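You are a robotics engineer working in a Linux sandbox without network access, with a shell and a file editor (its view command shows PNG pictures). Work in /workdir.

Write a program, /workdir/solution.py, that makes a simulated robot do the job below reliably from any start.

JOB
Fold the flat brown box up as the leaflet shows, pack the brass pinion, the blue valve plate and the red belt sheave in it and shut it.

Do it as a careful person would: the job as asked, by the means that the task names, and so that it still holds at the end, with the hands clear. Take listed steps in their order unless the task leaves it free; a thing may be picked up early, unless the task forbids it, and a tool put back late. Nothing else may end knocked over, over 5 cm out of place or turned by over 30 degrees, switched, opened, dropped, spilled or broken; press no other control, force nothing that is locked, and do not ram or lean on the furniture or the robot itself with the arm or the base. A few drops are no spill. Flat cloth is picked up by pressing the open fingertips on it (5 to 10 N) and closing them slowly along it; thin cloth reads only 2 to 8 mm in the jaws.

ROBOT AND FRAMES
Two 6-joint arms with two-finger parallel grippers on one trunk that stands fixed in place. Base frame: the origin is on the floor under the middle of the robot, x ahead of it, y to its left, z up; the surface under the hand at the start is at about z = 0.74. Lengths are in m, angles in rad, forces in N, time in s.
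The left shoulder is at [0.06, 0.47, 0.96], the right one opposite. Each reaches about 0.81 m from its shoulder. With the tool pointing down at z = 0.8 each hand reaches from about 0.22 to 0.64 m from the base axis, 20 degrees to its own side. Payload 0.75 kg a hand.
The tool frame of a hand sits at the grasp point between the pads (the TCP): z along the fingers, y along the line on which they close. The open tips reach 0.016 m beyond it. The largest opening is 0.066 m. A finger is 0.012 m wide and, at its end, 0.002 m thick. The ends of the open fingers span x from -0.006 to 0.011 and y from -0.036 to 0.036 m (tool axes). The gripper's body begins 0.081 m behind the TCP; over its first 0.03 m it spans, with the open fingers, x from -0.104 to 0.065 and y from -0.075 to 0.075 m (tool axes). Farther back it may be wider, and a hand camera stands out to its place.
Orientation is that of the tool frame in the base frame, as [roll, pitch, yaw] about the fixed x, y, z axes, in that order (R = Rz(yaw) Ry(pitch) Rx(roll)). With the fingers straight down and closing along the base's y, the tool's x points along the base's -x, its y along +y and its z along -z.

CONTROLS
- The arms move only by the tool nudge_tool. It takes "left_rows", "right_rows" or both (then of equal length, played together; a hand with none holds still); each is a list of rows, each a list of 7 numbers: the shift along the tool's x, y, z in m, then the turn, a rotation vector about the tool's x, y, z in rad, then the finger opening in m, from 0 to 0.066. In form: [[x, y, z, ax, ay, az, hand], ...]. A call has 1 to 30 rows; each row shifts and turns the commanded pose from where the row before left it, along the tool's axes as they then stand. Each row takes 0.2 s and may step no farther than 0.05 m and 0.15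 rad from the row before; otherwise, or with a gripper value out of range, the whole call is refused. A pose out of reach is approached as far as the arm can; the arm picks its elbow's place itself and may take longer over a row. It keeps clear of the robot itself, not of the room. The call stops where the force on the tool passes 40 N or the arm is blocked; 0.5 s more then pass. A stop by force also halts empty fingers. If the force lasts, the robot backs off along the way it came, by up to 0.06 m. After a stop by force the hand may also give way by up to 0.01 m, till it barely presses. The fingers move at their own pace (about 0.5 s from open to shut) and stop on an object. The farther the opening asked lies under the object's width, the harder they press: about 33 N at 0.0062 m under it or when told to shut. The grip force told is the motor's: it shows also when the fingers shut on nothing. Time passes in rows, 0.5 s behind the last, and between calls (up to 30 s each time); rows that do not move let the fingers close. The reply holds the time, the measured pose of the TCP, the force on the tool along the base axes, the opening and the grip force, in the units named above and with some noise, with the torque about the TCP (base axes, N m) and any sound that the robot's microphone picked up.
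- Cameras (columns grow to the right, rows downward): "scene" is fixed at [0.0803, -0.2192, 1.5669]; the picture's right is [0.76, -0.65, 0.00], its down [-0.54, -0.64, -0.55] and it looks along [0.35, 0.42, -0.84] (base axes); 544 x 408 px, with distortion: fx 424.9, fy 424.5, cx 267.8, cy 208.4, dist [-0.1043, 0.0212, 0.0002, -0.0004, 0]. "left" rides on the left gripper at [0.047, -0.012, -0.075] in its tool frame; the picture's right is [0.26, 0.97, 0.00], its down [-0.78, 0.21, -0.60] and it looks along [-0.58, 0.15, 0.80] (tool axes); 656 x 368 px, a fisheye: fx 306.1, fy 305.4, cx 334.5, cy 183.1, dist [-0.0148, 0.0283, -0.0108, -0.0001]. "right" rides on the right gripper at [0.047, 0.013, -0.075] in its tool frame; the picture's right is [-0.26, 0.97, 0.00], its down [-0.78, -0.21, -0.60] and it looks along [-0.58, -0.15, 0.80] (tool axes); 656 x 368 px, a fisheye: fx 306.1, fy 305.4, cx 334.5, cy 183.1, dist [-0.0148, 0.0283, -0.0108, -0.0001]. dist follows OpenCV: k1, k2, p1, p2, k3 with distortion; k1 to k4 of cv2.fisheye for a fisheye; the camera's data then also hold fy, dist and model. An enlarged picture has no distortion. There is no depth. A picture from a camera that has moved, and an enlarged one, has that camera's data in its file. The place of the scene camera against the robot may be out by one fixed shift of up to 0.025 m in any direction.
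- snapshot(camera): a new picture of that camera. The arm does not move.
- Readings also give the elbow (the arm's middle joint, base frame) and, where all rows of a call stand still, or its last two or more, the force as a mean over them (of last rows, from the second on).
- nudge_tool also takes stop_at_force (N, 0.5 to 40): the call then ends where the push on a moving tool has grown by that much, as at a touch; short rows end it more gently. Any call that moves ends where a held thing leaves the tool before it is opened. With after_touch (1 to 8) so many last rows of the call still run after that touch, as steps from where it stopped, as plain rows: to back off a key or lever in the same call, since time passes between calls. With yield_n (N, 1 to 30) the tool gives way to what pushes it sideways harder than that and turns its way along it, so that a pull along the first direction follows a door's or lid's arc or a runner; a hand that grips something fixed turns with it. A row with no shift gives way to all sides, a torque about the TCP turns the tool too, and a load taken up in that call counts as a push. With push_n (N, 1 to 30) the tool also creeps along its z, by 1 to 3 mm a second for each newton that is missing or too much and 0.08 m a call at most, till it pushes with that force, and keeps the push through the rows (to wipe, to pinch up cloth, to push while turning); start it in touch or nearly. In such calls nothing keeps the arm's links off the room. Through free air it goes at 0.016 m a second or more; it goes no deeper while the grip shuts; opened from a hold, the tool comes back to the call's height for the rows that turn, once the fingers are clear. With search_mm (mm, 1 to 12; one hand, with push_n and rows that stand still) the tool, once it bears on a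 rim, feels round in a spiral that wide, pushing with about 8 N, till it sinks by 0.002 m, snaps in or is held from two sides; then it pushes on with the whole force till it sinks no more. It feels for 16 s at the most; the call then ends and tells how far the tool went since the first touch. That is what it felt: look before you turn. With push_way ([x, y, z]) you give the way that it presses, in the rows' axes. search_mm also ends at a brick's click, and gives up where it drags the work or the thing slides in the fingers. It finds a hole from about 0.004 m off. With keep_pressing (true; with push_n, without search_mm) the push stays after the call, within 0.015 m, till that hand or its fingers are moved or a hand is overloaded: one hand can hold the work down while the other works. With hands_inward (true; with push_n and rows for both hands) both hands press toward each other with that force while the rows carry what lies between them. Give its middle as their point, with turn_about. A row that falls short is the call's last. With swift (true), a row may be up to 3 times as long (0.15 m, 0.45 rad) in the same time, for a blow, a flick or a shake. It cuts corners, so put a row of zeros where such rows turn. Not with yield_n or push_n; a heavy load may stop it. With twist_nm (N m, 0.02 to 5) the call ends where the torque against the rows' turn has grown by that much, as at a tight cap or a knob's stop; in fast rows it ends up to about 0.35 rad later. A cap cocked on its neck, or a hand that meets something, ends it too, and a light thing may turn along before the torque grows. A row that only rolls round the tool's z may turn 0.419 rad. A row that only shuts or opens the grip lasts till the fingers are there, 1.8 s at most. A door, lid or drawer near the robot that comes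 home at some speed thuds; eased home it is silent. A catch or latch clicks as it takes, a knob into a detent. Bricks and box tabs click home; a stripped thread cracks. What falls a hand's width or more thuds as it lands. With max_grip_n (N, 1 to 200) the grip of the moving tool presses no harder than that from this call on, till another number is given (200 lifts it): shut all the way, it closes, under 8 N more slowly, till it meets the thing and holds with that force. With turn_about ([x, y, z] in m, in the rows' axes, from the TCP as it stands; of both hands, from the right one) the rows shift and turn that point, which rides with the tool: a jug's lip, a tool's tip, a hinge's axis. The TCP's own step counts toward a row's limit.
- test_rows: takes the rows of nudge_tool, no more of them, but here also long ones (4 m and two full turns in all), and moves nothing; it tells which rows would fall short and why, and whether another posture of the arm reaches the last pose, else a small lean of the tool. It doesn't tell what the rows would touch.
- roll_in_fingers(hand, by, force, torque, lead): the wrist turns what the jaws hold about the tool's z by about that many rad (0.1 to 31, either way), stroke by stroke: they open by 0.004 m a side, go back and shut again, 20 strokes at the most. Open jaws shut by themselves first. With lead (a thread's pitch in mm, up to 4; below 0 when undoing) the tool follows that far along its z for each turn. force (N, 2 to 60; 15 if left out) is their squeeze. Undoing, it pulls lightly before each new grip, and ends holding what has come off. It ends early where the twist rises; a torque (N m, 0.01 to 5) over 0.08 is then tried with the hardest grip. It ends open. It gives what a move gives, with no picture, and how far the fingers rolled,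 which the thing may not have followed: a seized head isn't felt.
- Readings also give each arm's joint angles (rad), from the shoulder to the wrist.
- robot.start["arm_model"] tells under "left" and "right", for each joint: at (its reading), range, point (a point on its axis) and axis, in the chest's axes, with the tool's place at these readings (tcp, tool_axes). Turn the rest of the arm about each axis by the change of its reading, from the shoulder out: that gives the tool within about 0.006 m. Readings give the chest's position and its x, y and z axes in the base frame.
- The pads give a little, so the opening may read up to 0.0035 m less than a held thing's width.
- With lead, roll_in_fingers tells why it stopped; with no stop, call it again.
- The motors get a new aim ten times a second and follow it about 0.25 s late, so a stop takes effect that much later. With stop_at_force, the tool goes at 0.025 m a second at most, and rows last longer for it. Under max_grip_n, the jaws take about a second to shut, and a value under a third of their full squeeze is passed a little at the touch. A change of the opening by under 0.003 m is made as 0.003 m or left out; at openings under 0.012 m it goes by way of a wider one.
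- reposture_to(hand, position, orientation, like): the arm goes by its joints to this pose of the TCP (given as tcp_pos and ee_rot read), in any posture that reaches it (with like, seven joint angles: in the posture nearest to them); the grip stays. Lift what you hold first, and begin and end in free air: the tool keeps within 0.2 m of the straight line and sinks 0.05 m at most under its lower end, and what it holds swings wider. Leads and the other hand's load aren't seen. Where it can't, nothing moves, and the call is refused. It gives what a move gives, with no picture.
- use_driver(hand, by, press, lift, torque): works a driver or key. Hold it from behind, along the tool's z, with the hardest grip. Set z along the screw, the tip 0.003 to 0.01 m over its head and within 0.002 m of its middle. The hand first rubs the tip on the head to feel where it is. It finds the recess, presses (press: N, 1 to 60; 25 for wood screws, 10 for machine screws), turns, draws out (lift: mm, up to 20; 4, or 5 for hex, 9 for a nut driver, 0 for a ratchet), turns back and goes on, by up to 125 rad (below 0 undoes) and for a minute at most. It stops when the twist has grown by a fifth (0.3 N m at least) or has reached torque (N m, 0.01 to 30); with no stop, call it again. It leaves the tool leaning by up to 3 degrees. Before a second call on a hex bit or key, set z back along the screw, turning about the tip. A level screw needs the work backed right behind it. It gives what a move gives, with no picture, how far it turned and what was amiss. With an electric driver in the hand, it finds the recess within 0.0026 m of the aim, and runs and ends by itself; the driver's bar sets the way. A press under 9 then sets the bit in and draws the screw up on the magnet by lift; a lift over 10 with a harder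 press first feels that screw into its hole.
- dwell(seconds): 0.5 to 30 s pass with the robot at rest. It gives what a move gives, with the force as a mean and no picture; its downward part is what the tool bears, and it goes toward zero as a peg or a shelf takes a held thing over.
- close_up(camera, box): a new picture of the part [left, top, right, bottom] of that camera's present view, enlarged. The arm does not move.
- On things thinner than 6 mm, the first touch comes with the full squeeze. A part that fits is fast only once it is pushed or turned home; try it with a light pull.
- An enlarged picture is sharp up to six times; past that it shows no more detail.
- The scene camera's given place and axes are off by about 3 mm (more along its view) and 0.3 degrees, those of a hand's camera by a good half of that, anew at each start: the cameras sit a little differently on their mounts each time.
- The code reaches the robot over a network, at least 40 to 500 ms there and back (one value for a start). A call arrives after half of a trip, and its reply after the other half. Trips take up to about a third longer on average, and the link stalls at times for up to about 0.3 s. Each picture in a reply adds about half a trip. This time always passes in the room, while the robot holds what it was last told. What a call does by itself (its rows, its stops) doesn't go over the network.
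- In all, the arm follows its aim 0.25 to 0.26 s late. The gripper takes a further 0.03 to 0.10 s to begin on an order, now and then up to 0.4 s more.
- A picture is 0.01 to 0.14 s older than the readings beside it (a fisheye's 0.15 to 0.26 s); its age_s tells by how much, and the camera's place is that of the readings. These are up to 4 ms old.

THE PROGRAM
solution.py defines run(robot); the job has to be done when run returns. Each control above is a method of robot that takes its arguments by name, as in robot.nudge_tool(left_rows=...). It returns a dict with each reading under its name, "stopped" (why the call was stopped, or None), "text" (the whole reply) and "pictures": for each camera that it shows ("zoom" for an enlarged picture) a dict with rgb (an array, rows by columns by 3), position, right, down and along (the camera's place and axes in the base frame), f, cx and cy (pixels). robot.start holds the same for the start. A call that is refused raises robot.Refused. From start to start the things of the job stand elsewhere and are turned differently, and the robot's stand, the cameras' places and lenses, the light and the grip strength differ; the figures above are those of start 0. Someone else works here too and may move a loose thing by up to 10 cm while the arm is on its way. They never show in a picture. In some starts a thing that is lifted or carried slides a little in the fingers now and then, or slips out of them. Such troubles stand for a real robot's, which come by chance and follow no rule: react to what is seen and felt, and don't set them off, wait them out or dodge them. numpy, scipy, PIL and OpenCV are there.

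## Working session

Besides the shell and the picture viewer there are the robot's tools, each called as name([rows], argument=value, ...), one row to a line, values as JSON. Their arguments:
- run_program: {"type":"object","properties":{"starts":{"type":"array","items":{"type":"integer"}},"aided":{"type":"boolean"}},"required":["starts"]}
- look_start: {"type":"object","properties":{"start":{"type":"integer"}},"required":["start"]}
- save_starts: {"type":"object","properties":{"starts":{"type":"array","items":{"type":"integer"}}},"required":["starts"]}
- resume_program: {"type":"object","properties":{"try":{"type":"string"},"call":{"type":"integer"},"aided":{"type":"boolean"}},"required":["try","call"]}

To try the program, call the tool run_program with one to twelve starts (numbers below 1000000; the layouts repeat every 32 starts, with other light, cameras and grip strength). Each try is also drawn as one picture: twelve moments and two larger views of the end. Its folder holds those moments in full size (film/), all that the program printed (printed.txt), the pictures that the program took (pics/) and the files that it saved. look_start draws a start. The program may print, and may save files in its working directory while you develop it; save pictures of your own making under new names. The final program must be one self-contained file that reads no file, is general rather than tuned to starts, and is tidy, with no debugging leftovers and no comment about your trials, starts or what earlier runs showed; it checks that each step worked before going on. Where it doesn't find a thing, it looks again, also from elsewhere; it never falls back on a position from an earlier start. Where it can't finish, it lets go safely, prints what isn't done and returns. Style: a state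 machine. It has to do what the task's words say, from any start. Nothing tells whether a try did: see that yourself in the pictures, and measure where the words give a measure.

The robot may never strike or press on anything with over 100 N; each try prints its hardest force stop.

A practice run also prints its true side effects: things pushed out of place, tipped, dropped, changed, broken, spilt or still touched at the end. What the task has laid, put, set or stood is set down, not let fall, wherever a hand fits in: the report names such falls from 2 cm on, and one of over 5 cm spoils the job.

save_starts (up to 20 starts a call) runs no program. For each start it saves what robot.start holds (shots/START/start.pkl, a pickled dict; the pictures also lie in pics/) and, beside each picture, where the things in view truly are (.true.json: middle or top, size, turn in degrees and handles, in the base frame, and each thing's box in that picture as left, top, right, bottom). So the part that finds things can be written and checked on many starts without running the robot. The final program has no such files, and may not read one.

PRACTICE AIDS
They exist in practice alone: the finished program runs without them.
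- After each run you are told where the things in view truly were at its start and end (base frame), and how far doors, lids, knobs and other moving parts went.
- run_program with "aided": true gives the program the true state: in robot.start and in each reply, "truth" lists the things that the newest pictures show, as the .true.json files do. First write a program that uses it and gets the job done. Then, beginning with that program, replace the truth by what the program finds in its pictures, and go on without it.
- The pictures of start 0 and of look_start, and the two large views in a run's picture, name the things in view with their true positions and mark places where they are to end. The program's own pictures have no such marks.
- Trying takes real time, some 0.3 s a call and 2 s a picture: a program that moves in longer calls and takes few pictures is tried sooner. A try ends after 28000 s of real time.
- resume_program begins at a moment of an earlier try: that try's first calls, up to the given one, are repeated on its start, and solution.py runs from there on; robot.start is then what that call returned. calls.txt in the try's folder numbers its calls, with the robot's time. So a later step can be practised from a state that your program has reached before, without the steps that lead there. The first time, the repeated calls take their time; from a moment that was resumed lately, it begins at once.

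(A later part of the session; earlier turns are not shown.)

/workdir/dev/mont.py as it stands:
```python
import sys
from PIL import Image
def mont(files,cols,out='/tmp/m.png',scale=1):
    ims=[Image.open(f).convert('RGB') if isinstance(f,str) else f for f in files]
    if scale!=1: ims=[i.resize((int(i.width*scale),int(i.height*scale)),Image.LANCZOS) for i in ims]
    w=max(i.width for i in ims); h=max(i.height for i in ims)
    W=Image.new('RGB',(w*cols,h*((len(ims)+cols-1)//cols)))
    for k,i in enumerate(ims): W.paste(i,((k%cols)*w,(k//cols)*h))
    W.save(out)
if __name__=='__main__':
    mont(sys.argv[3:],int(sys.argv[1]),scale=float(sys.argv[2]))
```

View /tmp/m.png

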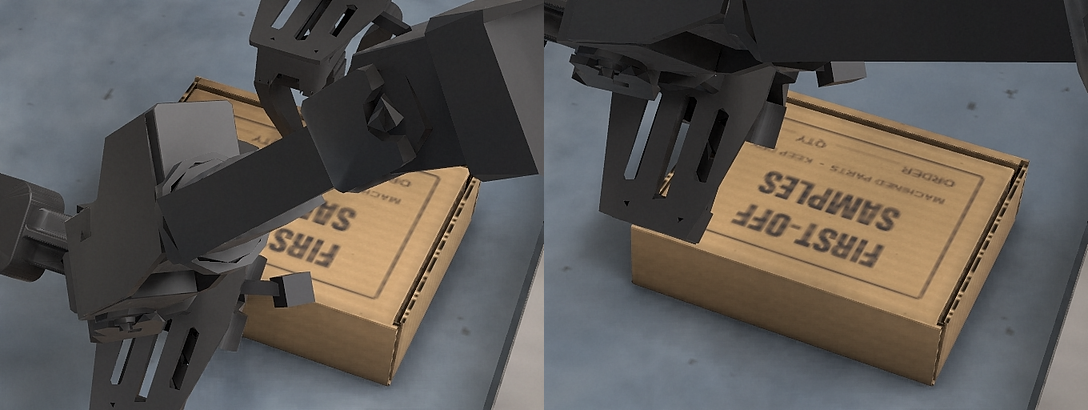

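```bash
cd /workdir; mkdir -p dev/old/c7; cp dev/*.py dev/old/c7/; sed -n '/^def run/,$p' runs/054_start8/solution.py | cut -c1-220; grep -h -i "click" runs/054_start8/printed.txt | cut -c1-300; sed -n '/^def run/,$p' runs/059_start8/solution.py | cut -c1-220; grep -A18 'def lift_lid\|def raise_back' runs/059_start8/solution.py | cut -c1-200 | head -40; cut -c1-150 runs/059_start8/printed.txt; cat dev/load.py
```

```text
def run(robot):
    j=begin(robot,STATE); arm,holder=j.right,j.left
    def pinch(b,el,gap,push,rows=2,shut=False):
        j.at_front(arm,gap-1.5,b,el,gap,push,rows=rows)
        if shut: arm.steps=[s._replace(opening=0.0) for s in arm.steps]
        j.probe('x')
    pinch(8,88,24,(0,-2),4)
    pinch(8,86,10,(0,0),4,True)
    pinch(8,95,10,(0,-22),5,True)
    arm.line(force=np.zeros(3),rows=2); arm.wait(4,0.03); j.rise(arm); j.probe('x')
    for c,a in (('front wall',90),('wall top',80),('inner wall',100)): j.tracker.expect(c,a,2)
    j.look(); save(j,'in')
    ax=j.tool(0,15,0)
    j.hover(arm,j.box.at(0,-71,50),ax,0.0); j.land(arm,j.box.at(0,-71,47),10); j.probe('x')
    for f in (15,20,25,30): arm.line(force=-f*UP,rows=2); j.probe('x')
    j.rise(arm); j.probe('x'); zoom(j,'home'); save(j,'home')
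   TEXT 132 ['heard: click, click'] ["left joints allow a turn about the tool's z of", "right joints allow a turn about the tool's z of", 'heard']
x t=268 IW=100 | r [ -2.7 -73.3  81.8] e[-2.7 -0.3  1.7] F[ 0  0 -4] g29.7/0 heard: click, click
def run(robot):
    j=begin(robot,STATE)
    j.raise_back(j.left,j.right); j.look(3,2,folds=[('back wall',0,90),('lid',-10,40)]); zoom(j,'six',0.2,(0,80,50)); save(j,'six')
    def raise_back(self, arm, holder):
        """Lifts the far edge of the lid and swings it up until the back wall stands against the ears."""
        def flap(degrees):
            return Flap(self.box, "back wall", 0, 224.5, self.tool(8, -np.interp(degrees, (8, 40), (16, 34)), 100), OPEN)

        self.raise_edge(arm, holder, flap(0), 10, 4)
        drop = arm.target[0] - flap(0).tip(4, 0.2245)
        self.arms.level()
        holder.line(force=holder.last.force * UP, rows=8)
        for degrees in np.r_[5:16:1, 16:36:2, 36:109:4]:
            here = flap(degrees)
            push = np.interp(degrees, (4, 30, 44), (10, 8, 0))
            arm.line(here.tip(degrees, np.interp(degrees, (28, 52), (0.224, 0.206))) + drop, here.axes,
                     force=1.5 * here.spoke(degrees + 90) - push * here.spoke(degrees), pace=0.03)
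            if degrees in (32,60): self.probe(int(degrees))
        arm.wait(10)
        self.probe('top')
        for degrees in range(100, 39, -10):
            arm.line(flap(degrees).tip(degrees, 0.206), flap(degrees).axes, force=np.zeros(3), pace=0.045)
32 t=414 fS=92 nS=89 fFE=90 nBE=86 FW=90 WT=79 IW=100 L=27 FL=3 @=[0.388, -0.027]1 | l [  2.8 234.4 134.9] e[-1.5 -2.1  0.5] F[ 0  4 -3] g66.0/2 
60 t=417 fBE=84 L=7 FL=1 | l [  1.4 154.6 196.8] e[-2.9  0.6 -1.5] F[-4  5 -1] g65.5/0 
top t=422  | l [  3.   -9.9 213.4] e[-1.3  2.7 -3.7] F[-6  9 -2] g65.5/0 
   scan BW best 3.0 [-1526, -2424, -10710, -21293, -33607, -47270, -62052, -75697, -86138, -89887, -92808, -96815, -101619, -105289, -104386, -103990]
   scan L best 2.0 [-5768, -2714, 0, -2813, -8738, -16256, -24836, -34247, -45246]
look 217 [291, 220, 58] t=425 d[1 1] dy-0.2 @[0.388, -0.027]1 nS=89/86 L=7/7 FL=1/0
## call 218 six t=425 [0.388, -0.027, 0.741] y1.0 t0 fS=92 nS=89 fFE=90 fBE=84 nBE=86 FW=90 WT=79 IW=100 L=7 FL=1
import glob,sys,json
sys.path.insert(0,'/workdir/dev')
for f in sorted(glob.glob('/workdir/dev/[1-8]*.py'))+['/workdir/dev/dbg.py']: exec(compile(open(f).read(),f,'exec'))
from PIL import Image
from mont import mont
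class Fake:
    def __init__(s,start): s.start=start
exec(open('/workdir/dev/geo.py').read())
```

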